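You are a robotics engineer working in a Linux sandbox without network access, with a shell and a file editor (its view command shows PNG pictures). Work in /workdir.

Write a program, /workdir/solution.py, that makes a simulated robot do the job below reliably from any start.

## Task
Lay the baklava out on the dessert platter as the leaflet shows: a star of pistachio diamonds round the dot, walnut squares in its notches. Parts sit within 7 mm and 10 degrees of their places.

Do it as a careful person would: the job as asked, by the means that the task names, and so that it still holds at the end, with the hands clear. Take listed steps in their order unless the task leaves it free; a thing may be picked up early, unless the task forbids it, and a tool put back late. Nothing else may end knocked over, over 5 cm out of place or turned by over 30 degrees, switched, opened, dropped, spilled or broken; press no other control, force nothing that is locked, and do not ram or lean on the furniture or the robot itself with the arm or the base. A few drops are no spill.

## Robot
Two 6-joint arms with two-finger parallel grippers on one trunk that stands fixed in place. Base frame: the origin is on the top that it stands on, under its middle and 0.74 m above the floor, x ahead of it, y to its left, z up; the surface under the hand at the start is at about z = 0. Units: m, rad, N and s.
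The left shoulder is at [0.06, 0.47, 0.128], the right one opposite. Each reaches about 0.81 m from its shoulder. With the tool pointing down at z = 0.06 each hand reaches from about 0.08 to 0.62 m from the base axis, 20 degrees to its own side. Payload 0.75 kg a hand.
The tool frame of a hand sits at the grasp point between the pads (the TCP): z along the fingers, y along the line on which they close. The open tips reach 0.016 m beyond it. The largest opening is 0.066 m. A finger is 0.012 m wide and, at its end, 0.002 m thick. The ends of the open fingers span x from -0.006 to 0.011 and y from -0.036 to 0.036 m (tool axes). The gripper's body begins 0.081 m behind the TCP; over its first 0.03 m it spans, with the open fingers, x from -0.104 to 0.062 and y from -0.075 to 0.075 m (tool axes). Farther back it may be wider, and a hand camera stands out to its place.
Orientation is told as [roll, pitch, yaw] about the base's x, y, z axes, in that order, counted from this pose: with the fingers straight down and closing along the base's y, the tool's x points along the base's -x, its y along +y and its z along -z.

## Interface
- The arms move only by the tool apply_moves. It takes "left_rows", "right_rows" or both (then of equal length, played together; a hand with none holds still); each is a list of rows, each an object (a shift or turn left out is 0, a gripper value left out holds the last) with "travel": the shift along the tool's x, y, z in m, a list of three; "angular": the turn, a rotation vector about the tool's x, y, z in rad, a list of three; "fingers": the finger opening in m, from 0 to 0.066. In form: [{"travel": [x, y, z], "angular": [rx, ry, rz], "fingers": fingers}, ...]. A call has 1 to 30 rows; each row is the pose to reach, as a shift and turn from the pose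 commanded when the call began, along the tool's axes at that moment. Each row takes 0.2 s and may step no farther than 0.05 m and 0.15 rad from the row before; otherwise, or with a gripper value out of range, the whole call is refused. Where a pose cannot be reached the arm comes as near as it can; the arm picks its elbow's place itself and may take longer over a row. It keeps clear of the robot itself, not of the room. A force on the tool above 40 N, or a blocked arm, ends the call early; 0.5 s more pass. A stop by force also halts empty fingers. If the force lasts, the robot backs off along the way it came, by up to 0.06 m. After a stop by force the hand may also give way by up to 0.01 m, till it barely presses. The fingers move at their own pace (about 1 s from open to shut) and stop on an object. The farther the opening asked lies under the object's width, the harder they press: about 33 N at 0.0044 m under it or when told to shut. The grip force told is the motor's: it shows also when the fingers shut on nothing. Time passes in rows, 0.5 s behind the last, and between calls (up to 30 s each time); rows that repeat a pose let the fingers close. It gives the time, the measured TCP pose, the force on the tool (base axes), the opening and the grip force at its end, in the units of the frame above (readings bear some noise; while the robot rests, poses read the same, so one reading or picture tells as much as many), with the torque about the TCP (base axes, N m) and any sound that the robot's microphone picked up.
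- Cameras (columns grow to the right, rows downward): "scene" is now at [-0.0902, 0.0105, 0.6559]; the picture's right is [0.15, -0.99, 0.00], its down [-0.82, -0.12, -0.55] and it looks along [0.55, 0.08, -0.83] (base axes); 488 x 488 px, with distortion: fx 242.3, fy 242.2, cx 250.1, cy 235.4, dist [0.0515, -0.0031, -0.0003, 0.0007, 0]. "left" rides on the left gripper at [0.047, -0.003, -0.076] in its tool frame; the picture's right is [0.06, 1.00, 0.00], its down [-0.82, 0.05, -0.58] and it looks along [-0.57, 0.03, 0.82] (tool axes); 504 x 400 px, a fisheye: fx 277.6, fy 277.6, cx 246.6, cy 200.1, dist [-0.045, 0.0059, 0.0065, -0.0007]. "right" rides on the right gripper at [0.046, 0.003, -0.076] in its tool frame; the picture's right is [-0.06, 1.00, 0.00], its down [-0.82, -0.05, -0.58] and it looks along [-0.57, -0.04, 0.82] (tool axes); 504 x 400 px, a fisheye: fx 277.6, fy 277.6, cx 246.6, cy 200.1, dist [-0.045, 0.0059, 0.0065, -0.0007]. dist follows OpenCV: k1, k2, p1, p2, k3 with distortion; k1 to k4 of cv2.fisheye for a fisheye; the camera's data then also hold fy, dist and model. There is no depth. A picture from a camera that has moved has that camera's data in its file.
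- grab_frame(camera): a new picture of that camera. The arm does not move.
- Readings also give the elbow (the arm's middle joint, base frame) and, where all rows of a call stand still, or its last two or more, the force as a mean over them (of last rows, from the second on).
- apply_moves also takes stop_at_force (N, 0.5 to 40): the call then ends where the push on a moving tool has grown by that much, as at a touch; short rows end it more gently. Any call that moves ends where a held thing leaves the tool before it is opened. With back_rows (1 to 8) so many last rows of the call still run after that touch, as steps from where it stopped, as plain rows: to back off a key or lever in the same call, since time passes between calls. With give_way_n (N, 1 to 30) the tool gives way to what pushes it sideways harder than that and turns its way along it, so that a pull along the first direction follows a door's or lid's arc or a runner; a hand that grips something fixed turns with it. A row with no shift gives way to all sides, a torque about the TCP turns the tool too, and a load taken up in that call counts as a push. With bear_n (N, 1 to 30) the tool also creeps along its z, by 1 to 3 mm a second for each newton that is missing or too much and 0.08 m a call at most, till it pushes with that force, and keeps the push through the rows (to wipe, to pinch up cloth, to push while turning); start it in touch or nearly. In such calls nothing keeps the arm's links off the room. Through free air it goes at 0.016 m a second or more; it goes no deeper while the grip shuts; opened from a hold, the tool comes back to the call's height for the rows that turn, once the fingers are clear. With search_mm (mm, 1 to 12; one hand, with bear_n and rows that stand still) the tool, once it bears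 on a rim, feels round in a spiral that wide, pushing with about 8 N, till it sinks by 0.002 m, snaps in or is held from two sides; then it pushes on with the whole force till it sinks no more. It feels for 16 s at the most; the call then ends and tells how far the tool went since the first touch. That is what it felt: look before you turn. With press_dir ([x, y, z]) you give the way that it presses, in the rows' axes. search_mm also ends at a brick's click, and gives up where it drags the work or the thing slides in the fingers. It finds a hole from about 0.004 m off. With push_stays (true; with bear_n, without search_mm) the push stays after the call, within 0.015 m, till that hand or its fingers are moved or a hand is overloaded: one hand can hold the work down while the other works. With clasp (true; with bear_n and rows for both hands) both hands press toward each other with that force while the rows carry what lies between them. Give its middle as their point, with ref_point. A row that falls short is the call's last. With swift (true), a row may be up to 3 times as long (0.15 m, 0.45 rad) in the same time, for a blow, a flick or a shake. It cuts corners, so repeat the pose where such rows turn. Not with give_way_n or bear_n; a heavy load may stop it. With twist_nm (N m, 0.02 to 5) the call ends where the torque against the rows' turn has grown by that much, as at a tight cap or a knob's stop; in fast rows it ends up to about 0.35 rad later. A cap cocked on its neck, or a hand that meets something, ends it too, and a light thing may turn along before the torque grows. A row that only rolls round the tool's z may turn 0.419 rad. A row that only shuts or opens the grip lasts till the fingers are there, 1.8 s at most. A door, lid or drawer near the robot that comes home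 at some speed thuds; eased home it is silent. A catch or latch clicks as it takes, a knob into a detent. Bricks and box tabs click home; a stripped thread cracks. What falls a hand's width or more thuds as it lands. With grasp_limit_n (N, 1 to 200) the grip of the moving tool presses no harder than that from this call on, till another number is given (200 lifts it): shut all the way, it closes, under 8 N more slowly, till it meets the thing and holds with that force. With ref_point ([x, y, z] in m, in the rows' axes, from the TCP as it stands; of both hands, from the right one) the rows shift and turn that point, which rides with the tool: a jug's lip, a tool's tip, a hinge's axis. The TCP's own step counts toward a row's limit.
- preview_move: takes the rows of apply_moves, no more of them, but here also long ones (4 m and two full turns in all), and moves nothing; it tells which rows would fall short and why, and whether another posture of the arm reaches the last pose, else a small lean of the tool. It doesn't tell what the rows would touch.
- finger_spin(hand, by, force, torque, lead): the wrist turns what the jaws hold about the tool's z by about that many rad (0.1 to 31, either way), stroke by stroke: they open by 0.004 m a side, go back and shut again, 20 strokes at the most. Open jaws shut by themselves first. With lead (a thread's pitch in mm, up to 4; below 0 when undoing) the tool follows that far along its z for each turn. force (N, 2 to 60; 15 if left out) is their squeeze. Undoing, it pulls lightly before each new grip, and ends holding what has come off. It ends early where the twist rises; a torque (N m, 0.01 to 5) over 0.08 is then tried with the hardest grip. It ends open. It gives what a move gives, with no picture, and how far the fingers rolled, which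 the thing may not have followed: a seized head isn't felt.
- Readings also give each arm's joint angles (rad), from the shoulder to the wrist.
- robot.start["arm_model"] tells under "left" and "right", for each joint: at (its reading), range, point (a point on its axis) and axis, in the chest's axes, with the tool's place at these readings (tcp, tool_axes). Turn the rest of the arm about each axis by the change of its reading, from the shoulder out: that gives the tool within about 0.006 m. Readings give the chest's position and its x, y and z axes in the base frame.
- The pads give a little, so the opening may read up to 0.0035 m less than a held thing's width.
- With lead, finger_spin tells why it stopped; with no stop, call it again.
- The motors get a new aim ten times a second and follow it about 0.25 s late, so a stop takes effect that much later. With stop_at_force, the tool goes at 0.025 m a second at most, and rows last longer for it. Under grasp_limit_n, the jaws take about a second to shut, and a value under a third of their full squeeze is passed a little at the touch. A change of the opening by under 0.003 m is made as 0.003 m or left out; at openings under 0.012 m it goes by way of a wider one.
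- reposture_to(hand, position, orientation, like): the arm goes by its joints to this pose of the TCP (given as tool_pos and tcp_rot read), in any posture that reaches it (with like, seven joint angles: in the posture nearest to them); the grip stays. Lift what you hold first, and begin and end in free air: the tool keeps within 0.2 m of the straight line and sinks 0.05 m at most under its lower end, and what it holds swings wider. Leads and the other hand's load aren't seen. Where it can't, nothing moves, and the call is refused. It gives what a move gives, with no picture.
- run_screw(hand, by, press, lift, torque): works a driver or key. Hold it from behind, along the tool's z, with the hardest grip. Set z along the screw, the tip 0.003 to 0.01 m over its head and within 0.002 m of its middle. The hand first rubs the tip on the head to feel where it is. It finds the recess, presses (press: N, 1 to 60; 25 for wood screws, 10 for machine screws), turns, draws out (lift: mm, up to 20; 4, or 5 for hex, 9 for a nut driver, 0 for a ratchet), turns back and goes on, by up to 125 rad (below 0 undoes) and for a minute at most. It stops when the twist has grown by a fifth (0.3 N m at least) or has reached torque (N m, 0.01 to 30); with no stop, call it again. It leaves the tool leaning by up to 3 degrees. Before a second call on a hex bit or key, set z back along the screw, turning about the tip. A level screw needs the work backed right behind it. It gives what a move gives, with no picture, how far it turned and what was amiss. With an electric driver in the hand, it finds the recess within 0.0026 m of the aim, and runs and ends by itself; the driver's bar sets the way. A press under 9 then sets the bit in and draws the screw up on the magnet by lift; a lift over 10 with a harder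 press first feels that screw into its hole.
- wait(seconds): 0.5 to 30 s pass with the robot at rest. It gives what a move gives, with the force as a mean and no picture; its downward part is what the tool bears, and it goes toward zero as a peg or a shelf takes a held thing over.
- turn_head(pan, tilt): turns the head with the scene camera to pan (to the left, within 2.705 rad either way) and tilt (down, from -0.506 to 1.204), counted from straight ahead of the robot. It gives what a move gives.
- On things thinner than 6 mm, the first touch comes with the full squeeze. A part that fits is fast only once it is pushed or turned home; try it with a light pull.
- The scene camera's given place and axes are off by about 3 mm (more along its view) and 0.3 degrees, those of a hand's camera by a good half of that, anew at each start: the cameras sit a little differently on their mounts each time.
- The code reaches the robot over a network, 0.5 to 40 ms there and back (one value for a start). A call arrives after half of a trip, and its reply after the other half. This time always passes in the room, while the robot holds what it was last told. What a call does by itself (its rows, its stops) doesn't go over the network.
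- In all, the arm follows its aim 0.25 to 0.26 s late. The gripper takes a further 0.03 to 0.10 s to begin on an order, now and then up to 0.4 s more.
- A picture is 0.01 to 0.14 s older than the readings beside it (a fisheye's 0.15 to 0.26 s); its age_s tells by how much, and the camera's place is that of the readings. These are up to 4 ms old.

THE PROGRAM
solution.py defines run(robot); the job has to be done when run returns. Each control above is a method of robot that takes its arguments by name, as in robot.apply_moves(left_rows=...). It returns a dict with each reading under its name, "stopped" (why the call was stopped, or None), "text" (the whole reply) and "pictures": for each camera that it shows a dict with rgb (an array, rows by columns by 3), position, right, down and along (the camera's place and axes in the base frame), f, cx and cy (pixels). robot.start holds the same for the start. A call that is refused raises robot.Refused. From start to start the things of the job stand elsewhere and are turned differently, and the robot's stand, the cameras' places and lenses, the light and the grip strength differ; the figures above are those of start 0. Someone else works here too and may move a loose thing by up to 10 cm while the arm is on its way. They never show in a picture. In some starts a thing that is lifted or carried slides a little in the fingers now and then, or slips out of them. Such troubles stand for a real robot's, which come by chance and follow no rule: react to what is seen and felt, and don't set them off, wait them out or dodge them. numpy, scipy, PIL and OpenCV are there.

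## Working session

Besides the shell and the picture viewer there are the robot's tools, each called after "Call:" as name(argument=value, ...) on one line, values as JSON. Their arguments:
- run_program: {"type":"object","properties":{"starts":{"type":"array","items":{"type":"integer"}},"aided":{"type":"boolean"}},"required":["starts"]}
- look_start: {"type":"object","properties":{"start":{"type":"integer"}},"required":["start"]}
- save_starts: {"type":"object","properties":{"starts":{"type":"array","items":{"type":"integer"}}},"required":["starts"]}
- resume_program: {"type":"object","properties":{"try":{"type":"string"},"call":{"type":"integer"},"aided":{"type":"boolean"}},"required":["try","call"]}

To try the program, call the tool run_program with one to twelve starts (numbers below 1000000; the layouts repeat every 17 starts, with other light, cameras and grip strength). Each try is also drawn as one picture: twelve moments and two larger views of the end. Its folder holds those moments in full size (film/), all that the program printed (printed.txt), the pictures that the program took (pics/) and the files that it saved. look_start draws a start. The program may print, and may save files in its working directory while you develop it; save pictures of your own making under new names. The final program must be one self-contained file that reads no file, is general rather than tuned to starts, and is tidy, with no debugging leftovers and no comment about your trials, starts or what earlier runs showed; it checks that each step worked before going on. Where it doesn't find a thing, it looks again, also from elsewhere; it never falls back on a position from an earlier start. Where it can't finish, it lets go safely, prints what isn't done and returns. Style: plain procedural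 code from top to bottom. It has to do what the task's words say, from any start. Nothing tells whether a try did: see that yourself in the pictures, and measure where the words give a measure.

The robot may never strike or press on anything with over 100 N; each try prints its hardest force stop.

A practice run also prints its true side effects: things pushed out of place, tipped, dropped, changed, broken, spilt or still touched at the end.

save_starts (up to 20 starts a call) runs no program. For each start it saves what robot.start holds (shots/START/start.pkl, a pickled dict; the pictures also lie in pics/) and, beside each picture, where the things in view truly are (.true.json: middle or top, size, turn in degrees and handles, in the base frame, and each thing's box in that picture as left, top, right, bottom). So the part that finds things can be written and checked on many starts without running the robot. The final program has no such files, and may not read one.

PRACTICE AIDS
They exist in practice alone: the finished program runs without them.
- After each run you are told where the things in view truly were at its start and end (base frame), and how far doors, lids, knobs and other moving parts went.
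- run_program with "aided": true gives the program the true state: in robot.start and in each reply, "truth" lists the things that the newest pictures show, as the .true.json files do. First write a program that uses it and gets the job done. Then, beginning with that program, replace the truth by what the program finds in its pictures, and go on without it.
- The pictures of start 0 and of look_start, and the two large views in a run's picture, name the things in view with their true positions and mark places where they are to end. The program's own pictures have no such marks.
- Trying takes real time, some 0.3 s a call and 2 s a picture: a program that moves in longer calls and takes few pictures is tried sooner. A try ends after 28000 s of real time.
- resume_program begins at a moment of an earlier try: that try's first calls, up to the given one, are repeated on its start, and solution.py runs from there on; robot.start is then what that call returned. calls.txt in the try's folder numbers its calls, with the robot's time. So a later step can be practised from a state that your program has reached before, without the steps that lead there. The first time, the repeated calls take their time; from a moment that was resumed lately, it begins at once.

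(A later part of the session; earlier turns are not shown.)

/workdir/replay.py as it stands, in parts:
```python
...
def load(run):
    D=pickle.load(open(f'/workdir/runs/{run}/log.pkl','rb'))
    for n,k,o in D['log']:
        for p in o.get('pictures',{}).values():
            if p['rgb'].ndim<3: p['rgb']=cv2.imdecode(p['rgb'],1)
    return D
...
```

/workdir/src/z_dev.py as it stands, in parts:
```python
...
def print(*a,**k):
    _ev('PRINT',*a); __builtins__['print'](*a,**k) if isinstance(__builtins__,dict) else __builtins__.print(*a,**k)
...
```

Call:
run_program(starts=[0,1,5,16,3,8], aided=true)

```text
start 0: the program ran to its end; ended at 754 s after 472 calls; force stops 0; side effects: none; picture: runs/014_start0/film.png
truly, at the start (base frame, m): dessert platter middle [0.293, 0.056, 0.008], turned 4.0 degrees; pistachio baklava middle [0.273, 0.431, 0.018], turned -91.0 degrees; pistachio baklava middle [0.268, 0.326, 0.018], turned -92.0 degrees; pistachio baklava middle [0.344, 0.432, 0.018], turned -96.0 degrees; pistachio baklava middle [0.345, 0.322, 0.018], turned -94.0 degrees; pistachio baklava middle [0.422, 0.43, 0.018], turned -87.0 degrees; pistachio baklava middle [0.418, 0.321, 0.018], turned -91.0 degrees; pistachio baklava middle [0.492, 0.427, 0.018], turned -91.0 degrees; pistachio baklava middle [0.494, 0.321, 0.018], turned -96.0 degrees; walnut baklava middle [0.179, -0.181, 0.018], turned -101.0 degrees; walnut baklava middle [0.166, -0.263, 0.018], turned -103.0 degrees; walnut baklava middle [0.248, -0.192, 0.018], turned -98.0 degrees; walnut baklava middle [0.237, -0.272, 0.018], turned -100.0 degrees; walnut baklava middle [0.323, -0.203, 0.018], turned -102.0 degrees; walnut baklava middle [0.311, -0.284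, 0.018], turned -96.0 degrees; walnut baklava middle [0.396, -0.212, 0.018], turned -96.0 degrees
truly, at the end (base frame, m): dessert platter middle [0.293, 0.056, 0.008], turned 4.0 degrees; pistachio baklava middle [0.321, 0.09, 0.022], turned -133.0 degrees; pistachio baklava middle [0.294, 0.013, 0.022], turned -86.0 degrees; pistachio baklava middle [0.264, 0.023, 0.022], turned -132.0 degrees; pistachio baklava middle [0.337, 0.059, 0.022], turned -176.0 degrees; pistachio baklava middle [0.326, 0.027, 0.022], turned 139.0 degrees; pistachio baklava middle [0.249, 0.053, 0.022], turned -176.0 degrees; pistachio baklava middle [0.259, 0.085, 0.022], turned 138.0 degrees; pistachio baklava middle [0.288, 0.102, 0.022], turned -86.0 degrees; walnut baklava middle [0.369, 0.092, 0.022], turned -18.0 degrees; walnut baklava middle [0.369, 0.028, 0.022], turned -154.0 degrees; walnut baklava middle [0.256, 0.128, 0.022], turned -19.0 degrees; walnut baklava middle [0.217, 0.082, 0.022], turned -65.0 degrees; walnut baklava middle [0.219, 0.02, 0.022], turned -110.0 degrees; walnut baklava middle [0.319, 0.134, 0.022], turned -64.0 degrees; walnut baklava middle [0.327, -0.018, 0.022], turned -109.0 degrees
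calls 472 pics 167 sim 754.0 cpu 95 stops [(172, 'stopped in row 6 (left hand): the held t'), (286, 'stopped in row 4 (left hand): the held t'), (349, 'stopped in row 6 (right hand): the held ')]
n=16 blobs [] yaw 2.3 p136:1.5/1 p181:1.3/0 p225:1.1/0 p268:2.3/1 p314:1.7/0 p360:0.4/1 p46:1.3/0 p93:2.8/1 w114:3.7/0 w157:1.7/1 w203:2.8/1 w22:4.7/0 w247:3.1/0 w292:3.0/1 w337:2.9/0 w68:2.5/1

start 1: the program ran to its end; ended at 594 s after 373 calls; force stops 0; side effects: none; picture: runs/014_start1/film.png
truly, at the start (base frame, m): dessert platter middle [0.292, -0.044, 0.008], turned 89.0 degrees; pistachio baklava middle [0.212, 0.322, 0.018], turned -93.0 degrees; pistachio baklava middle [0.202, 0.217, 0.018], turned -95.0 degrees; pistachio baklava middle [0.283, 0.319, 0.018], turned -98.0 degrees; pistachio baklava middle [0.278, 0.209, 0.018], turned -96.0 degrees; pistachio baklava middle [0.36, 0.314, 0.018], turned -90.0 degrees; pistachio baklava middle [0.351, 0.205, 0.018], turned -94.0 degrees; pistachio baklava middle [0.43, 0.309, 0.018], turned -93.0 degrees; pistachio baklava middle [0.427, 0.203, 0.018], turned -98.0 degrees; walnut baklava middle [0.239, -0.304, 0.018], turned -96.0 degrees; walnut baklava middle [0.235, -0.387, 0.018], turned -98.0 degrees; walnut baklava middle [0.31, -0.308, 0.018], turned -93.0 degrees; walnut baklava middle [0.306, -0.389, 0.018], turned -95.0 degrees; walnut baklava middle [0.385, -0.312, 0.018], turned -97.0 degrees; walnut baklava middle [0.381, -0.394, 0.018], turned -90.0 degrees; walnut baklava middle [0.459, -0.314, 0.018], turned -90.0 degrees
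truly, at the end (base frame, m): dessert platter middle [0.292, -0.044, 0.008], turned 89.0 degrees; pistachio baklava middle [0.323, -0.013, 0.022], turned -137.0 degrees; pistachio baklava middle [0.323, -0.076, 0.022], turned -46.0 degrees; pistachio baklava middle [0.259, -0.075, 0.022], turned -136.0 degrees; pistachio baklava middle [0.336, -0.045, 0.022], turned 0.0 degrees; pistachio baklava middle [0.293, -0.001, 0.022], turned -92.0 degrees; pistachio baklava middle [0.291, -0.089, 0.022], turned -90.0 degrees; pistachio baklava middle [0.26, -0.011, 0.022], turned 134.0 degrees; pistachio baklava middle [0.247, -0.044, 0.022], turned 179.0 degrees; walnut baklava middle [0.365, -0.076, 0.022], turned -158.0 degrees; walnut baklava middle [0.258, -0.119, 0.022], turned -69.0 degrees; walnut baklava middle [0.261, 0.028, 0.022], turned -24.0 degrees; walnut baklava middle [0.32, -0.121, 0.022], turned -24.0 degrees; walnut baklava middle [0.369, -0.015, 0.022], turned 66.0 degrees; walnut baklava middle [0.325, 0.03, 0.022], turned 113.0 degrees; walnut baklava middle [0.216, -0.075, 0.022], turned -24.0 degrees
calls 373 pics 136 sim 594.1 cpu 77 stops []
n=16 blobs [] yaw -0.4 p134:1.6/1 p180:2.7/1 p225:2.0/1 p269:2.1/1 p316:1.1/1 p360:1.7/0 p45:0.3/1 p89:1.4/1 w115:2.8/1 w158:0.7/1 w203:3.3/0 w22:3.7/1 w247:3.4/0 w291:3.3/0 w337:2.0/1 w67:3.7/1

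start 5: the program ran to its end; ended at 918 s after 549 calls; force stops 0; side effects: none; picture: runs/014_start5/film.png
truly, at the start (base frame, m): dessert platter middle [0.391, 0.106, 0.008], turned -90.0 degrees; pistachio baklava middle [0.286, 0.473, 0.018], turned -86.0 degrees; pistachio baklava middle [0.289, 0.368, 0.018], turned -88.0 degrees; pistachio baklava middle [0.357, 0.479, 0.018], turned -91.0 degrees; pistachio baklava middle [0.366, 0.369, 0.018], turned -89.0 degrees; pistachio baklava middle [0.434, 0.484, 0.018], turned -83.0 degrees; pistachio baklava middle [0.439, 0.374, 0.018], turned -87.0 degrees; pistachio baklava middle [0.505, 0.487, 0.018], turned -86.0 degrees; pistachio baklava middle [0.514, 0.381, 0.018], turned -91.0 degrees; walnut baklava middle [0.28, -0.147, 0.018], turned -104.0 degrees; walnut baklava middle [0.263, -0.229, 0.018], turned -106.0 degrees; walnut baklava middle [0.349, -0.162, 0.018], turned -102.0 degrees; walnut baklava middle [0.333, -0.242, 0.018], turned -103.0 degrees; walnut baklava middle [0.423, -0.177, 0.018], turned -105.0 degrees; walnut baklava middle [0.406, -0.258, 0.018], turned -99.0 degrees; walnut baklava middle [0.495, -0.19, 0.018], turned -99.0 degrees
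truly, at the end (base frame, m): dessert platter middle [0.391, 0.106, 0.008], turned -90.0 degrees; pistachio baklava middle [0.423, 0.136, 0.022], turned -136.0 degrees; pistachio baklava middle [0.434, 0.104, 0.022], turned -2.0 degrees; pistachio baklava middle [0.422, 0.075, 0.022], turned 134.0 degrees; pistachio baklava middle [0.346, 0.106, 0.022], turned 180.0 degrees; pistachio baklava middle [0.361, 0.074, 0.022], turned -136.0 degrees; pistachio baklava middle [0.394, 0.062, 0.022], turned -90.0 degrees; pistachio baklava middle [0.361, 0.137, 0.022], turned 132.0 degrees; pistachio baklava middle [0.39, 0.15, 0.022], turned -89.0 degrees; walnut baklava middle [0.468, 0.072, 0.022], turned 24.0 degrees; walnut baklava middle [0.421, 0.181, 0.022], turned -159.0 degrees; walnut baklava middle [0.36, 0.181, 0.022], turned -113.0 degrees; walnut baklava middle [0.422, 0.029, 0.022], turned -112.0 degrees; walnut baklava middle [0.465, 0.137, 0.022], turned -113.0 degrees; walnut baklava middle [0.315, 0.138, 0.022], turned -67.0 degrees; walnut baklava middle [0.316, 0.074, 0.022], turned -25.0 degrees
calls 549 pics 190 sim 918.3 cpu 115 stops [(224, 'stopped in row 9 (right hand): the held '), (308, 'stopped in row 6 (right hand): the held ')]
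n=16 blobs [] yaw 1.7 p135:1.2/3 p185:4.9/1 p227:4.4/1 p273:3.2/0 p315:2.7/4 p354:5.1/2 p44:1.0/1 p94:3.6/1 w113:2.8/1 w157:3.1/1 w203:2.5/2 w22:1.7/1 w248:4.8/1 w292:4.0/0 w336:5.5/1 w68:1.4/1

start 16: the program ran to its end; ended at 741 s after 464 calls; force stops 0; side effects: none; picture: runs/014_start16/film.png
truly, at the start (base frame, m): dessert platter middle [0.341, -0.053, 0.008], turned -88.0 degrees; pistachio baklava middle [0.185, 0.309, 0.018], turned -92.0 degrees; pistachio baklava middle [0.178, 0.204, 0.018], turned -93.0 degrees; pistachio baklava middle [0.255, 0.308, 0.018], turned -96.0 degrees; pistachio baklava middle [0.254, 0.198, 0.018], turned -95.0 degrees; pistachio baklava middle [0.333, 0.305, 0.018], turned -88.0 degrees; pistachio baklava middle [0.327, 0.196, 0.018], turned -92.0 degrees; pistachio baklava middle [0.403, 0.302, 0.018], turned -91.0 degrees; pistachio baklava middle [0.403, 0.196, 0.018], turned -96.0 degrees; walnut baklava middle [0.277, -0.287, 0.018], turned -102.0 degrees; walnut baklava middle [0.264, -0.37, 0.018], turned -104.0 degrees; walnut baklava middle [0.347, -0.299, 0.018], turned -99.0 degrees; walnut baklava middle [0.334, -0.379, 0.018], turned -101.0 degrees; walnut baklava middle [0.421, -0.312, 0.018], turned -103.0 degrees; walnut baklava middle [0.408, -0.393, 0.018], turned -96.0 degrees; walnut baklava middle [0.494, -0.322, 0.018], turned -96.0 degrees
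truly, at the end (base frame, m): dessert platter middle [0.341, -0.053, 0.008], turned -88.0 degrees; pistachio baklava middle [0.309, -0.024, 0.022], turned -44.0 degrees; pistachio baklava middle [0.295, -0.055, 0.022], turned 2.0 degrees; pistachio baklava middle [0.37, -0.024, 0.022], turned -136.0 degrees; pistachio baklava middle [0.384, -0.052, 0.022], turned -178.0 degrees; pistachio baklava middle [0.339, -0.008, 0.022], turned -89.0 degrees; pistachio baklava middle [0.338, -0.099, 0.022], turned -90.0 degrees; pistachio baklava middle [0.373, -0.084, 0.022], turned -43.0 degrees; pistachio baklava middle [0.31, -0.086, 0.022], turned -134.0 degrees; walnut baklava middle [0.414, -0.02, 0.022], turned -109.0 degrees; walnut baklava middle [0.309, -0.13, 0.022], turned -66.0 degrees; walnut baklava middle [0.308, 0.02, 0.022], turned 68.0 degrees; walnut baklava middle [0.368, 0.021, 0.022], turned -66.0 degrees; walnut baklava middle [0.267, -0.088, 0.022], turned -21.0 degrees; walnut baklava middle [0.264, -0.025, 0.022], turned -65.0 degrees; walnut baklava middle [0.373, -0.127, 0.022], turned -20.0 degrees
calls 464 pics 168 sim 741.0 cpu 94 stops [(276, 'stopped in row 6 (right hand): the held ')]
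n=16 blobs [] yaw 3.0 p135:0.2/1 p181:2.7/0 p225:2.9/1 p265:5.2/2 p313:2.3/0 p359:0.8/1 p44:0.8/4 p91:1.2/0 w112:1.8/1 w158:3.6/1 w204:3.0/1 w22:2.6/1 w246:5.2/0 w292:2.3/1 w337:1.6/0 w68:0.9/1

start 3: the program ran to its end; ended at 959 s after 590 calls; force stops 0; side effects: none; picture: runs/014_start3/film.png
truly, at the start (base frame, m): dessert platter middle [0.346, 0.103, 0.008], turned -93.0 degrees; pistachio baklava middle [0.269, 0.486, 0.018], turned -89.0 degrees; pistachio baklava middle [0.266, 0.381, 0.018], turned -91.0 degrees; pistachio baklava middle [0.34, 0.488, 0.018], turned -94.0 degrees; pistachio baklava middle [0.343, 0.379, 0.018], turned -92.0 degrees; pistachio baklava middle [0.417, 0.489, 0.018], turned -86.0 degrees; pistachio baklava middle [0.416, 0.38, 0.018], turned -90.0 degrees; pistachio baklava middle [0.488, 0.488, 0.018], turned -89.0 degrees; pistachio baklava middle [0.492, 0.383, 0.018], turned -94.0 degrees; walnut baklava middle [0.2, -0.191, 0.018], turned -81.0 degrees; walnut baklava middle [0.218, -0.273, 0.018], turned -83.0 degrees; walnut baklava middle [0.269, -0.177, 0.018], turned -78.0 degrees; walnut baklava middle [0.287, -0.256, 0.018], turned -80.0 degrees; walnut baklava middle [0.343, -0.161, 0.018], turned -81.0 degrees; walnut baklava middle [0.36, -0.241, 0.018], turned -75.0 degrees; walnut baklava middle [0.414, -0.143, 0.018], turned -75.0 degrees
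truly, at the end (base frame, m): dessert platter middle [0.346, 0.103, 0.008], turned -93.0 degrees; pistachio baklava middle [0.38, 0.131, 0.022], turned -137.0 degrees; pistachio baklava middle [0.389, 0.1, 0.022], turned 176.0 degrees; pistachio baklava middle [0.35, 0.146, 0.022], turned -93.0 degrees; pistachio baklava middle [0.303, 0.107, 0.022], turned 175.0 degrees; pistachio baklava middle [0.375, 0.07, 0.022], turned 131.0 degrees; pistachio baklava middle [0.345, 0.058, 0.022], turned -94.0 degrees; pistachio baklava middle [0.316, 0.134, 0.022], turned 134.0 degrees; pistachio baklava middle [0.313, 0.076, 0.022], turned -140.0 degrees; walnut baklava middle [0.421, 0.129, 0.022], turned -118.0 degrees; walnut baklava middle [0.31, 0.031, 0.022], turned 109.0 degrees; walnut baklava middle [0.319, 0.178, 0.022], turned -26.0 degrees; walnut baklava middle [0.419, 0.066, 0.022], turned 19.0 degrees; walnut baklava middle [0.269, 0.077, 0.022], turned -26.0 degrees; walnut baklava middle [0.384, 0.17, 0.022], turned -71.0 degrees; walnut baklava middle [0.373, 0.026, 0.022], turned -116.0 degrees
calls 590 pics 210 sim 958.6 cpu 123 stops [(421, 'stopped in row 6 (right hand): the held ')]
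n=16 blobs [] yaw -6.4 p141:5.0/3 p178:2.0/1 p225:0.6/3 p271:3.2/0 p315:1.5/1 p359:1.7/1 p42:3.1/1 p89:1.1/0 w113:1.1/0 w159:3.1/1 w202:2.6/0 w23:3.5/2 w247:1.9/0 w293:2.8/1 w336:2.9/0 w64:5.1/0

start 8: the program ran to its end; ended at 939 s after 575 calls; force stops 0; side effects: none; picture: runs/014_start8/film.png
truly, at the start (base frame, m): dessert platter middle [0.349, -0.106, 0.008], turned -91.0 degrees; pistachio baklava middle [0.225, 0.298, 0.018], turned -105.0 degrees; pistachio baklava middle [0.194, 0.197, 0.018], turned -106.0 degrees; pistachio baklava middle [0.293, 0.281, 0.018], turned -110.0 degrees; pistachio baklava middle [0.267, 0.174, 0.018], turned -108.0 degrees; pistachio baklava middle [0.368, 0.26, 0.018], turned -101.0 degrees; pistachio baklava middle [0.338, 0.156, 0.018], turned -105.0 degrees; pistachio baklava middle [0.436, 0.241, 0.018], turned -105.0 degrees; pistachio baklava middle [0.412, 0.138, 0.018], turned -110.0 degrees; walnut baklava middle [0.255, -0.378, 0.018], turned -87.0 degrees; walnut baklava middle [0.264, -0.461, 0.018], turned -89.0 degrees; walnut baklava middle [0.325, -0.37, 0.018], turned -84.0 degrees; walnut baklava middle [0.334, -0.451, 0.018], turned -86.0 degrees; walnut baklava middle [0.4, -0.363, 0.018], turned -87.0 degrees; walnut baklava middle [0.409, -0.444, 0.018], turned -81.0 degrees; walnut baklava middle [0.473, -0.353, 0.018], turned -81.0 degrees
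truly, at the end (base frame, m): dessert platter middle [0.349, -0.106, 0.008], turned -91.0 degrees; pistachio baklava middle [0.317, -0.074, 0.022], turned -46.0 degrees; pistachio baklava middle [0.379, -0.075, 0.022], turned -136.0 degrees; pistachio baklava middle [0.378, -0.138, 0.022], turned 133.0 degrees; pistachio baklava middle [0.392, -0.105, 0.022], turned 178.0 degrees; pistachio baklava middle [0.318, -0.138, 0.022], turned -136.0 degrees; pistachio baklava middle [0.345, -0.15, 0.022], turned -92.0 degrees; pistachio baklava middle [0.349, -0.064, 0.022], turned -91.0 degrees; pistachio baklava middle [0.304, -0.104, 0.022], turned 178.0 degrees; walnut baklava middle [0.272, -0.074, 0.022], turned -70.0 degrees; walnut baklava middle [0.315, -0.181, 0.022], turned -70.0 degrees; walnut baklava middle [0.425, -0.077, 0.022], turned -25.0 degrees; walnut baklava middle [0.422, -0.139, 0.022], turned -70.0 degrees; walnut baklava middle [0.318, -0.032, 0.022], turned -24.0 degrees; walnut baklava middle [0.377, -0.183, 0.022], turned -24.0 degrees; walnut baklava middle [0.273, -0.136, 0.022], turned -24.0 degrees
calls 575 pics 199 sim 938.8 cpu 119 stops [(245, 'stopped in row 6 (left hand): the held t')]
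n=16 blobs [] yaw 3.4 p135:1.6/1 p179:3.0/1 p1:1.4/2 p226:3.0/1 p267:3.1/2 p314:1.6/2 p47:1.7/0 p91:0.9/0 w115:3.2/1 w159:4.0/1 w204:2.6/1 w22:2.5/2 w247:3.9/1 w291:3.4/0 w337:1.2/1 w66:2.9/0
```

```bash
cd /workdir && ls runs/014_start0 && cat sm.py mv.py && head -c 600 runs/014_start0/printed.txt
```

```text
calls.txt
events.txt
film
film.png
log.pkl
pics
printed.txt
solution.py
"""sm.py RUN [from [to]] : one line per cycle"""
import sys,re
a=int(sys.argv[2]) if len(sys.argv)>2 else 0; b=int(sys.argv[3]) if len(sys.argv)>3 else 10**6
out=''; prev={}
for l in open(f'/workdir/runs/{sys.argv[1]}/events.txt'):
    p=l.split(None,2)
    if not p or not p[0].isdigit() or not a<=int(p[0])<=b: continue
    i,n,t=int(p[0]),p[1],(p[2].strip() if len(p)>2 else '')
    if n=='survey':
        m=re.match(r'(\w+) n=(\d+) blobs (\[.*\]) yaw \S+ ?(.*)',t)
        cur={}
        for x in m[4].split():
            k,v=x.split(':'); cur[(k[0],round(int(k[1:])/22.5)%16)]=(x,float(v.split('/')[0]),int(k[1:]))
        ch=[('+' if k not in prev else '')+v[0] for k,v in cur.items() if k not in prev or abs(prev[k][1]-v[1])>1.3 or abs((prev[k][2]-v[2]+180)%360-180)>2]+['-'+v[0] for k,v in prev.items() if k not in cur]
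        prev=cur; print(out+f" | {i} n={m[2]} {' '.join(ch)} {m[3] if m[3]!='[]' else ''}{'' if m[1]=='True' else ' FALSE'}"); out=''
    elif n=='plan_move': out+=' '+re.sub(r'place \[(\S+), (\S+), \S+\]',r'(\1,\2)',t).replace('lean ','').replace(' direct','').replace('left ','L').replace('right ','R').split(' [')[0]
    elif n=='pick': out+=' pick'+('' if t=='True' else ' FAIL')+f'@{i}'
    elif n=='hover': out+=' H'+re.sub(r'shift \[.*\] |body |inger |epth ','',t)
    elif n=='left_to_go': s=' '+t.replace(' ','^'); out+='' if out.endswith(s) else s
    elif n in('slip_in','lower_to_floor','lower_to_tops'): out+='' if t=='True' else f' {n.upper()}_FAIL@{i}'
    elif n=='follow' and t=='None': out+=' nofollow'
    elif n=='measure_platter' and 'False' in t: out+=' noplatter'
    elif n in('recover','put_back','PRINT'): out+=f' {n.upper()}@{i}'
    elif n=='find_supply' and 'None' in t: out+=' NOSUPPLY'
print(out)
"""mv.py RUN : true movements of standing pieces on the platter, with the events at that call"""
import pickle,sys,numpy as np,collections
run=sys.argv[1]; L=pickle.load(open(f'/workdir/runs/{run}/log.pkl','rb'))['log']
E=collections.defaultdict(list)
for l in open(f'/workdir/runs/{run}/events.txt'):
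    p=l.split(None,2)
    if p and p[0].isdigit(): E[int(p[0])].append(l.strip())
known=[]; P=None; th=float(sys.argv[2]) if len(sys.argv)>2 else 1.5
for i,(n,k,o) in enumerate(L):
    T=o.get('truth',[]); P=([t for t in T if t['name']=='dessert platter'] or [P])[0]
    if P is None: continue
    hand=[h for h in ('left','right') if k.get(h+'_rows')]
    out=[]
    for t in T:
        if 'baklava' not in t['name']: continue
        c=np.array(t['centre']); r=c[:2]-P['centre'][:2]
        if np.hypot(*r)>0.13: continue
        if hand and o[hand[0]+'_width']<0.0425 and np.linalg.norm(np.array(o[hand[0]+'_tool_pos'][:2])-c[:2])<0.015 and (o[hand[0]+'_finger_force']>1): known=[q for q in known if np.linalg.norm(q[0][:2]-c[:2])>0.02]; known.append([c,t['yaw']]); continue
        m=[q for q in known if np.linalg.norm(q[0][:2]-c[:2])<0.02]
        if not m: known.append([c,t['yaw']]); continue
        d=(c-m[0][0])*1000
        if np.linalg.norm(d)>th and hand:
            a=np.arctan2(r[1],r[0]); out.append(f"{t['name'][0]}{np.degrees(a)%360:.0f} out {d[:2]@[np.cos(a),np.sin(a)]:.0f} tan {d[:2]@[-np.sin(a),np.cos(a)]:.0f} z {d[2]:.0f} yaw {t['yaw']-m[0][1]:.0f} tilt {t['tilt']}")
        if hand: m[0][0]=c; m[0][1]=t['yaw']
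    if out:
        e=[x for x in E[i+1] if 'travel' in x or 'set_fing' in x]; e=e[0].split(None,1)[1] if e else ''
        import re; e=re.sub(r'goal \[\S+ \S+ (\S+)\]',r'z \1',e); e=re.sub(r' rot.*| True| at .*','',e)
        print(i+1,e,'::','; '.join(out))
calls 472 pics 167 sim 754.0 cpu 95 stops [(172, 'stopped in row 6 (left hand): the held t'), (286, 'stopped in row 4 (left hand): the held t'), (349, 'stopped in row 6 (right hand): the held ')]
n=16 blobs [] yaw 2.3 p136:1.5/1 p181:1.3/0 p225:1.1/0 p268:2.3/1 p314:1.7/0 p360:0.4/1 p46:1.3/0 p93:2.8/1 w114:3.7/0 w157:1.7/1 w203:2.8/1 w22:4.7/0 w247:3.1/0 w292:3.0/1 w337:2.9/0 w68:2.5/1
```

View /workdir/runs/014_start5/film.png

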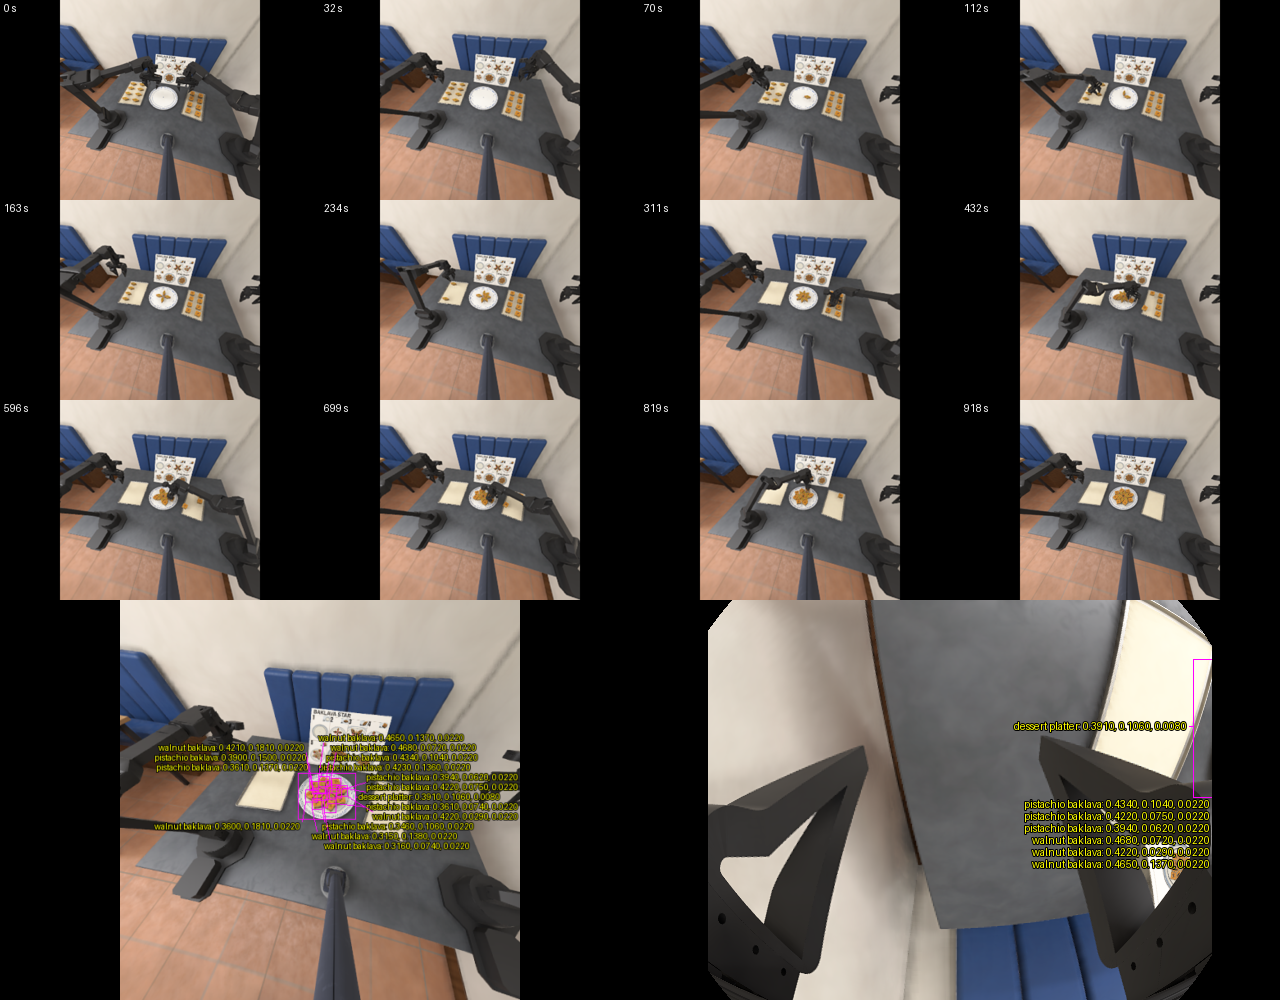

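```bash
cd /workdir && cat > ck.py <<'E'
"""ck.py RUN.. : true final errors from aided logs"""
import pickle,sys,numpy as np
def errs(P,items):
    out=[]
    for name,c,yaw in items:
        k=name[0]; r=np.array(c[:2])-P[0][:2]; a=(np.degrees(np.arctan2(r[1],r[0]))-P[1])
        off=0 if k=='p' else 22.5; a0=round((a-off)/45)*45+off; R=0.0427 if k=='p' else 0.0786
        t=np.radians(a0+P[1]); d=np.linalg.norm(r-R*np.array([np.cos(t),np.sin(t)]))*1000
        e=(yaw-P[1]-a0+90)%180-90 if k=='p' else (yaw-P[1]-a0-45+45)%90-45
        out.append((k,a0%360,d,e,c[2]))
    return sorted(out)
if __name__=='__main__':
  for run in sys.argv[1:]:
    L=pickle.load(open(f'/workdir/runs/{run}/log.pkl','rb'))['log']
    best=None
    for n,k,o in L[::-1][:8]:
        T=o.get('truth',[])
        if best is None or len(T)>len(best): best=T
    P=[t for t in best if t['name']=='dessert platter'][0]
    E=errs((np.array(P['centre']),P['yaw']),[(t['name'],t['centre'],t['yaw']) for t in best if 'baklava' in t['name']])
    print(run,len(E),'max %.1f mm %.0f deg'%(max(e[2] for e in E),max(abs(e[3]) for e in E)),' '.join(f'{k}{a:.0f}:{d:.1f}/{e:.0f}' for k,a,d,e,z in E))
E
python3 ck.py $(ls runs | grep 014_); for s in 0 5 3; do echo == $s; python3 sm.py 014_start$s; done
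```

```text
014_start0 15 max 5.7 mm 2 deg p0:1.4/0 p45:1.8/-2 p90:4.0/0 p135:2.0/-1 p180:1.4/0 p225:1.3/-1 p270:2.0/0 p315:1.3/0 w22:5.7/0 w68:3.6/-0 w112:2.5/-0 w158:1.8/-2 w202:3.8/-2 w292:3.8/-0 w338:3.4/-0
014_start1 15 max 4.0 mm 2 deg p0:0.4/-1 p45:3.3/0 p90:2.4/0 p135:2.6/0 p180:2.3/1 p225:1.9/0 p270:1.3/1 p315:1.4/-1 w22:2.5/-0 w112:3.6/-0 w158:3.9/-0 w202:4.0/-0 w248:1.1/0 w292:3.9/-0 w338:2.5/2
014_start16 15 max 5.6 mm 3 deg p0:5.6/-2 p45:2.0/0 p90:0.6/0 p135:2.2/-3 p180:2.4/-1 p225:0.8/-1 p270:3.4/0 p315:2.6/-1 w22:2.5/0 w112:1.5/2 w158:0.6/-0 w202:1.5/-2 w248:3.4/0 w292:3.5/-0 w338:5.6/-0
014_start3 15 max 5.7 mm 2 deg p0:2.7/-1 p45:1.3/-1 p90:0.8/-1 p135:2.3/1 p180:1.8/0 p225:1.6/2 p270:1.8/-2 p315:2.0/-2 w22:3.0/-0 w68:3.8/-0 w112:0.9/-2 w158:5.7/-0 w202:1.2/-0 w292:2.9/-0 w338:2.4/-0
014_start5 15 max 5.9 mm 3 deg p0:3.3/0 p45:1.1/-1 p90:2.0/-2 p135:1.8/-1 p180:1.6/1 p225:0.8/-3 p270:2.3/0 p315:1.8/-1 w22:4.5/0 w68:5.9/2 w112:1.7/-0 w158:2.4/-2 w202:2.6/-0 w248:3.9/0 w292:3.1/-2
014_start8 15 max 5.0 mm 2 deg p0:3.5/-1 p45:1.4/-1 p90:1.8/-1 p135:1.5/0 p180:1.0/0 p225:2.7/0 p270:2.6/-1 p315:2.4/0 w22:4.0/-0 w68:1.9/-2 w112:2.9/-2 w202:2.4/-0 w248:5.0/-2 w292:3.1/-0 w338:3.9/-2
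== 0
 | 10 n=0  
 L0 (-0.0,-42.7) pick@22 3.9^39.7 H20.0 f99 d3.5 1.1^21.0 1.1^0.1 | 33 n=1 +p270:0.3/0 
 L0 (-42.7,0.0) pick@42 3.8^38.6 H7.4 f37 d4.1 0.9^20.1 1.2^-0.2 | 53 n=2 +p181:1.3/0 
 L0 (42.7,0.0) pick@62 1.8^41.2 H5.1 f25 d4.4 1.7^19.3 1.9^-1.2 1.3^-1.5 | 75 n=3 +p0:1.4/1 
 L0 (0.0,42.7) pick@83 2.8^41.8 H4.4 f26 d6.0 0.9^22.0 1.1^-0.3 | 94 n=4 +p91:2.3/0 
 L0 (-30.2,-30.2) pick@104 4.2^42.7 H3.9 f0 d4.7 0.6^19.5 0.2^7.2 1.0^6.4 | 118 n=5 +p225:1.0/0 
 L0 (30.2,-30.2) pick@127 3.4^43.1 H4.4 f1 d5.2 0.4^21.0 0.4^6.1 0.8^5.4 0.7^8.6 | 142 n=6 p268:1.7/0 +p315:0.3/1 
 L0 (-30.2,30.2) pick@151 0.0^40.7 H4.0 f1 d3.6 1.6^21.5 1.8^4.6 1.3^4.8 | 164 n=7 +p137:2.1/0 
 L0 (30.2,30.2) RECOVER@174 pick FAIL@174 | 176 n=7  
 L0 (30.2,30.2) pick@188 2.9^41.7 H4.4 f1 d5.2 2.1^20.1 1.5^6.1 0.8^7.3 | 203 n=8 +p47:1.4/0 p93:3.4/1 
 R0 (-30.1,72.6) via pick@213 16.7^42.4 0.9^42.2 H6.3 f13 d5.5 0.6^19.1 1.3^-0.7 | 226 n=9 +w202:17.1/45 
 L0 (-30.1,72.6) pick@234 9.3^40.1 2.4^40.7 H3.5 f3 d2.4 1.3^19.6 1.6^3.1 1.0^2.5 1.5^5.7 | 251 n=9 p93:4.0/1 +w114:2.9/0 -w202:17.1/45 
 R0 (72.6,30.1) via pick@262 14.4^41.9 1.0^41.0 H6.5 f13 d5.7 0.8^18.9 0.7^-0.4 | 275 n=10 p92:2.4/0 +w203:17.4/45 
 L0 (72.6,30.1) pick@283 11.4^37.8 RECOVER@288 HNone | 290 n=10 p93:4.3/0 +w22:5.0/1 -w203:17.4/45 
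 R0 (-72.6,-30.1) pick@302 13.3^43.6 1.8^41.5 H4.4 f0 d7.0 0.5^18.6 1.5^10.0 2.5^10.0 0.4^9.4 | 319 n=11 p92:2.6/0 +w202:3.2/1 
 R0 (30.1,-72.6) pick@327 1.7^39.9 H5.4 f2 d5.7 0.6^18.7 0.8^7.0 | 338 n=12 +w292:2.9/1 
 R0 (30.1,72.6) via RECOVER@351 pick FAIL@351 | 353 n=12  
 R0 (30.1,72.6) via pick@361 1.5^41.6 H5.9 f11 d5.9 0.8^21.8 2.2^-0.0 2.2^0.1 2.6^0.2 | 376 n=13 +w249:18.9/45 
 L0 (30.1,72.6) pick@383 12.1^42.4 1.3^43.0 H3.9 f2 d5.5 1.8^17.2 0.2^3.8 | 396 n=13 p315:0.4/0 p94:4.2/0 +w68:3.6/1 -w249:18.9/45 
 R-8 (-72.6,30.1) pick@407 15.9^42.7 2.8^42.7 H3.4 f-1 d6.0 0.9^19.1 2.0^6.1 0.7^6.4 1.2^7.9 | 425 n=14 p314:1.9/1 p359:0.7/0 p93:2.9/1 +w158:1.7/0 
 R-8 (72.6,-30.1) pick@434 3.9^43.5 H4.7 f0 d6.0 0.8^20.6 1.8^7.8 0.3^6.4 0.5^7.0 1.0^7.4 | 451 n=15 +w337:2.8/0 
 R0 (-30.1,-72.6) pick@460 2.3^45.9 H3.8 f0 d6.4 0.7^16.2 0.8^3.4 | 471 n=16 +w247:3.1/0 

== 5
 | 10 n=0  
 L0 (-0.0,-42.7) pick@24 1.6^42.3 H20.0 f99 d5.3 0.2^20.6 0.5^-0.5 | 35 n=1 +p269:0.8/0 
 L0 (42.7,0.0) pick@43 2.7^41.2 H8.3 f25 d4.7 0.8^20.7 0.3^-0.5 | 54 n=2 +p0:0.9/0 
 L0 (-42.7,0.0) pick@62 3.7^43.1 H4.9 f37 d5.9 0.3^20.1 0.1^-0.4 | 73 n=3 +p180:2.3/0 
 L0 (0.0,42.7) pick@81 2.1^41.8 H4.9 f26 d4.1 0.2^21.8 0.2^-0.2 | 92 n=4 +p90:1.6/0 
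 L0 (30.2,-30.2) pick@100 2.1^43.3 H4.5 f0 d6.5 2.2^20.5 0.6^8.6 | 111 n=5 +p316:1.2/0 
 L0 (-30.2,-30.2) pick@119 1.5^42.6 H3.8 f-0 d6.4 0.1^20.6 0.9^8.6 | 130 n=6 +p226:1.2/1 
 L0 (-30.2,30.2) pick@138 2.1^41.8 H4.5 f1 d6.0 0.2^19.3 1.3^7.5 | 150 n=7 +p134:2.8/1 
 L0 (30.2,30.2) pick@158 0.7^42.3 H4.2 f0 d6.5 1.0^22.7 0.4^8.9 | 169 n=8 +p43:1.8/1 
 R-8 (-30.1,72.6) via pick@181 5.6^43.3 H6.5 f13 d6.0 0.2^21.6 0.2^0.5 | 193 n=9 +w248:17.6/44 
 L0 (-30.1,72.6) pick@200 8.2^44.5 2.4^38.7 H3.6 f-1 d6.8 1.1^20.9 0.5^7.1 | 214 n=9 p137:2.6/1 +w113:2.8/1 -w248:17.6/44 
 R-8 (72.6,30.1) via pick@223 RECOVER@226 HNone | 228 n=9  
 R-8 (72.6,30.1) via pick@237 1.2^37.9 H5.6 f14 d1.3 2.0^21.1 1.3^1.9 | 248 n=10 +w248:16.7/45 
 L0 (72.6,30.1) pick@256 7.1^38.6 H3.4 f2 d3.0 0.8^22.3 0.4^5.1 | 267 n=10 p271:1.7/1 +w23:1.5/1 -w248:16.7/45 
 R-16 (-72.6,-30.1) pick@276 8.5^40.6 0.3^41.1 H4.4 f1 d3.3 1.2^20.5 1.8^7.3 1.8^7.8 0.4^7.2 | 293 n=11 p226:2.4/1 p357:2.6/1 +w203:2.6/2 
 R-16 (30.1,-72.6) RECOVER@310 pick FAIL@310 | 312 n=11  
 R-16 (30.1,-72.6) pick FAIL@323 | 325 n=11  
 R-16 (30.1,-72.6) pick@334 2.7^44.8 H3.4 f-1 d6.6 2.4^15.5 0.9^9.7 | 345 n=12 +w292:3.7/0 
 R-8 (30.1,72.6) via pick@353 2.4^43.2 H5.2 f11 d6.2 1.4^21.6 0.3^1.8 | 364 n=13 +w248:15.8/44 
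 L0 (30.1,72.6) pick@374 11.3^42.1 0.9^41.4 H5.7 f2 d5.0 0.8^18.8 1.1^6.0 | 387 n=13 p179:2.5/1 p224:1.6/1 p360:0.8/1 p93:2.9/1 +w69:2.8/1 -w248:15.8/44 
 R-8 (-72.6,30.1) via pick FAIL@398 | 400 n=13 p184:3.8/0 p227:3.6/1 p313:1.8/1 p355:4.5/2 
 R-8 (-72.6,30.1) via pick@409 2.6^44.6 H4.8 f11 d6.8 2.4^19.2 2.3^1.2 1.8^-0.6 | 422 n=14 +w248:17.0/45 
 L0 (-72.6,30.1) pick@432 4.4^42.8 H3.4 f-1 d5.5 1.3^20.0 1.0^8.5 1.0^5.5 1.1^5.8 0.8^6.1 | 449 n=14 p135:1.5/3 p178:3.2/0 p223:1.5/1 p360:1.1/1 +w157:3.8/1 w69:2.7/1 -w248:17.0/45 
 R-8 (72.6,-30.1) via pick@460 4.9^39.1 H6.9 f12 d3.8 2.4^16.4 2.1^1.7 1.9^-0.5 | 473 n=15 p185:4.8/1 p227:4.0/1 p354:4.9/2 +w248:18.1/45 
 L0 (72.6,-30.1) pick@482 9.5^41.1 1.2^43.1 2.0^43.1 7.2^43.5 H3.3 f1 d2.7 0.6^25.1 SLIP_IN_FAIL@494 | 502 n=13 p180:3.6/0 +p282:39.5/50 -p271:3.0/2 -w248:18.1/45 -w292:4.0/0 
 4.2^46.7 H3.3 f1 d3.4 0.5^22.3 2.4^7.8 1.7^6.1 1.8^6.0 | 521 n=15 p179:1.8/2 p223:1.6/1 +p271:2.4/1 p360:1.0/1 +w292:3.7/0 +w336:5.4/0 -p282:39.5/50 
 R-8 (-30.1,-72.6) pick@531 7.4^36.8 H5.0 f4 d-0.8 0.7^17.8 7.4^-0.4 0.8^5.2 2.0^1.7 | 548 n=16 p185:4.9/1 p227:4.4/1 p354:5.1/2 +w248:4.8/1 

== 3
 | 10 n=0  
 L0 (-0.0,-42.7) pick@21 0.4^40.3 H20.0 f99 d4.8 0.7^20.4 0.4^0.2 | 32 n=1 +p270:2.1/0 
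 L0 (42.7,0.0) pick@40 0.9^41.4 H8.9 f24 d5.6 0.2^17.6 0.4^-1.1 | 51 n=2 +p1:1.1/0 
 L0 (-42.7,0.0) pick@60 1.4^42.7 H5.7 f37 d5.8 0.7^20.2 0.7^-0.9 | 71 n=3 +p180:1.7/0 
 L0 (0.0,42.7) nofollow pick FAIL@76 | 78 n=3  
 L0 (0.0,42.7) pick@86 1.4^41.9 H5.4 f26 d6.4 0.4^20.6 0.5^0.2 | 97 n=4 +p89:0.7/0 
 L0 (-30.2,-30.2) pick@105 1.2^42.2 H4.8 f1 d6.1 0.8^20.7 1.0^9.2 0.7^8.0 | 118 n=5 +p224:0.9/1 p272:3.7/1 
 L0 (30.2,-30.2) pick@126 0.7^43.7 H3.6 f-0 d6.2 0.6^21.1 1.0^7.4 | 138 n=6 +p314:1.2/1 
 L0 (-30.2,30.2) pick@146 1.2^43.1 H4.8 f0 d7.4 0.8^21.2 0.5^8.6 | 158 n=7 +p135:1.7/0 
 L0 (30.2,30.2) pick@168 2.4^40.1 H3.4 f-0 d5.3 0.3^19.7 1.0^7.1 | 179 n=8 +p43:1.9/1 
 R0 (-30.1,72.6) via pick@190 5.6^40.4 H7.1 f14 d4.9 1.2^20.0 0.5^-0.3 | 201 n=9 p272:1.9/1 +w248:19.0/45 
 L0 (-30.1,72.6) pick@208 12.4^33.0 1.5^40.5 H4.9 f3 d-1.0 0.4^19.8 1.3^0.6 | 221 n=9 p138:2.5/3 +w113:1.9/0 -w248:19.0/45 
 R0 (72.6,30.1) via pick@231 6.6^39.8 H7.1 f14 d5.1 0.9^19.0 0.7^-0.5 | 242 n=10 +w248:17.1/45 
 L0 (72.6,30.1) pick@249 10.6^42.4 1.4^40.9 H3.6 f1 d5.0 0.6^19.7 1.4^6.6 1.2^7.1 | 264 n=10 p44:1.5/2 +w23:0.6/2 -w248:17.1/45 
 R-8 (-72.6,-30.1) pick@273 4.2^36.1 H3.5 f1 d1.8 2.6^18.8 1.3^1.1 1.8^2.1 LOWER_TO_TOPS_FAIL@282 | 289 n=10  
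 3.3^41.4 H7.0 f12 d1.5 4.2^21.3 2.3^1.1 8.1^0.3 0.7^-0.7 | 305 n=11 p41:3.3/2 +w247:16.8/45 
 L0 (-72.6,-30.1) pick@314 6.9^42.4 H4.8 f0 d6.6 2.1^19.7 0.7^7.4 | 325 n=11 p222:2.1/1 p43:1.8/1 +w202:3.2/0 -w247:16.8/45 
 R-8 (30.1,-72.6) pick@335 2.9^40.8 H3.5 f-0 d5.1 0.5^26.2 SLIP_IN_FAIL@340 | 347 n=11  
 71.6^43.3 3.7^41.7 H6.8 f12 d5.3 6.6^21.2 2.7^1.6 9.8^0.1 1.5^0.1 | 364 n=12 p226:1.9/1 w23:2.3/2 +w247:16.0/45 
 L0 (30.1,-72.6) pick@373 6.5^41.4 H3.4 f1 d5.6 0.9^20.0 1.4^8.8 1.4^3.4 0.5^5.4 1.8^10.9 2.2^10.3 LOWER_TO_TOPS_FAIL@388 | 395 n=11 -w247:16.0/45 
 4.1^42.8 H3.4 f-0 d5.2 0.8^18.7 2.1^7.1 0.8^4.2 0.5^6.2 | 410 n=12 p222:2.5/1 +w293:2.7/0 
 R0 (30.1,72.6) via RECOVER@423 pick FAIL@423 | 425 n=12 p179:0.8/2 p226:2.2/1 p314:1.9/2 p42:3.0/2 
 R0 (30.1,72.6) via pick@434 1.5^39.6 H6.2 f12 d3.9 1.3^21.2 0.3^0.1 | 445 n=13 +w248:17.3/44 
 L0 (30.1,72.6) pick@456 12.4^39.5 4.6^40.4 H3.9 f-0 d5.6 1.6^19.0 1.3^6.6 0.6^5.9 1.8^5.9 0.5^6.8 | 476 n=13 p178:2.0/2 p221:2.8/1 p43:1.8/1 +w65:3.8/0 -w248:17.3/44 
 R0 (-72.6,30.1) via pick@486 6.4^39.4 H7.1 f12 d5.5 1.2^18.8 1.2^-0.0 | 497 n=14 p140:4.2/3 p226:3.1/1 w23:2.6/1 +w248:17.1/45 
 L0 (-72.6,30.1) pick@504 9.4^42.6 1.0^41.5 H2.9 f-1 d5.0 1.4^21.0 1.0^6.5 0.5^8.0 | 519 n=14 p138:2.9/3 p221:3.1/1 +w159:3.4/1 -w248:17.1/45 
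 R0 (72.6,-30.1) via pick@531 3.7^41.4 H6.9 f12 d5.0 1.3^18.0 0.8^-0.1 | 542 n=15 p141:4.6/2 p227:3.4/1 p42:3.1/2 w23:2.9/1 +w248:18.8/45 
 L0 (72.6,-30.1) pick@549 8.3^42.6 3.8^41.0 0.5^38.4 H3.4 f-1 d6.0 1.1^16.3 0.5^8.7 0.9^8.2 | 566 n=15 p138:2.8/3 p221:3.3/1 p43:1.5/1 +w336:3.1/0 -w248:18.8/45 
 R0 (-30.1,-72.6) pick@576 3.8^41.7 1.6^41.8 H5.0 f5 d5.6 0.4^18.7 1.1^6.9 | 589 n=16 p141:5.0/3 p225:0.6/3 p42:3.1/1 w23:3.5/2 +w247:1.9/0 
```

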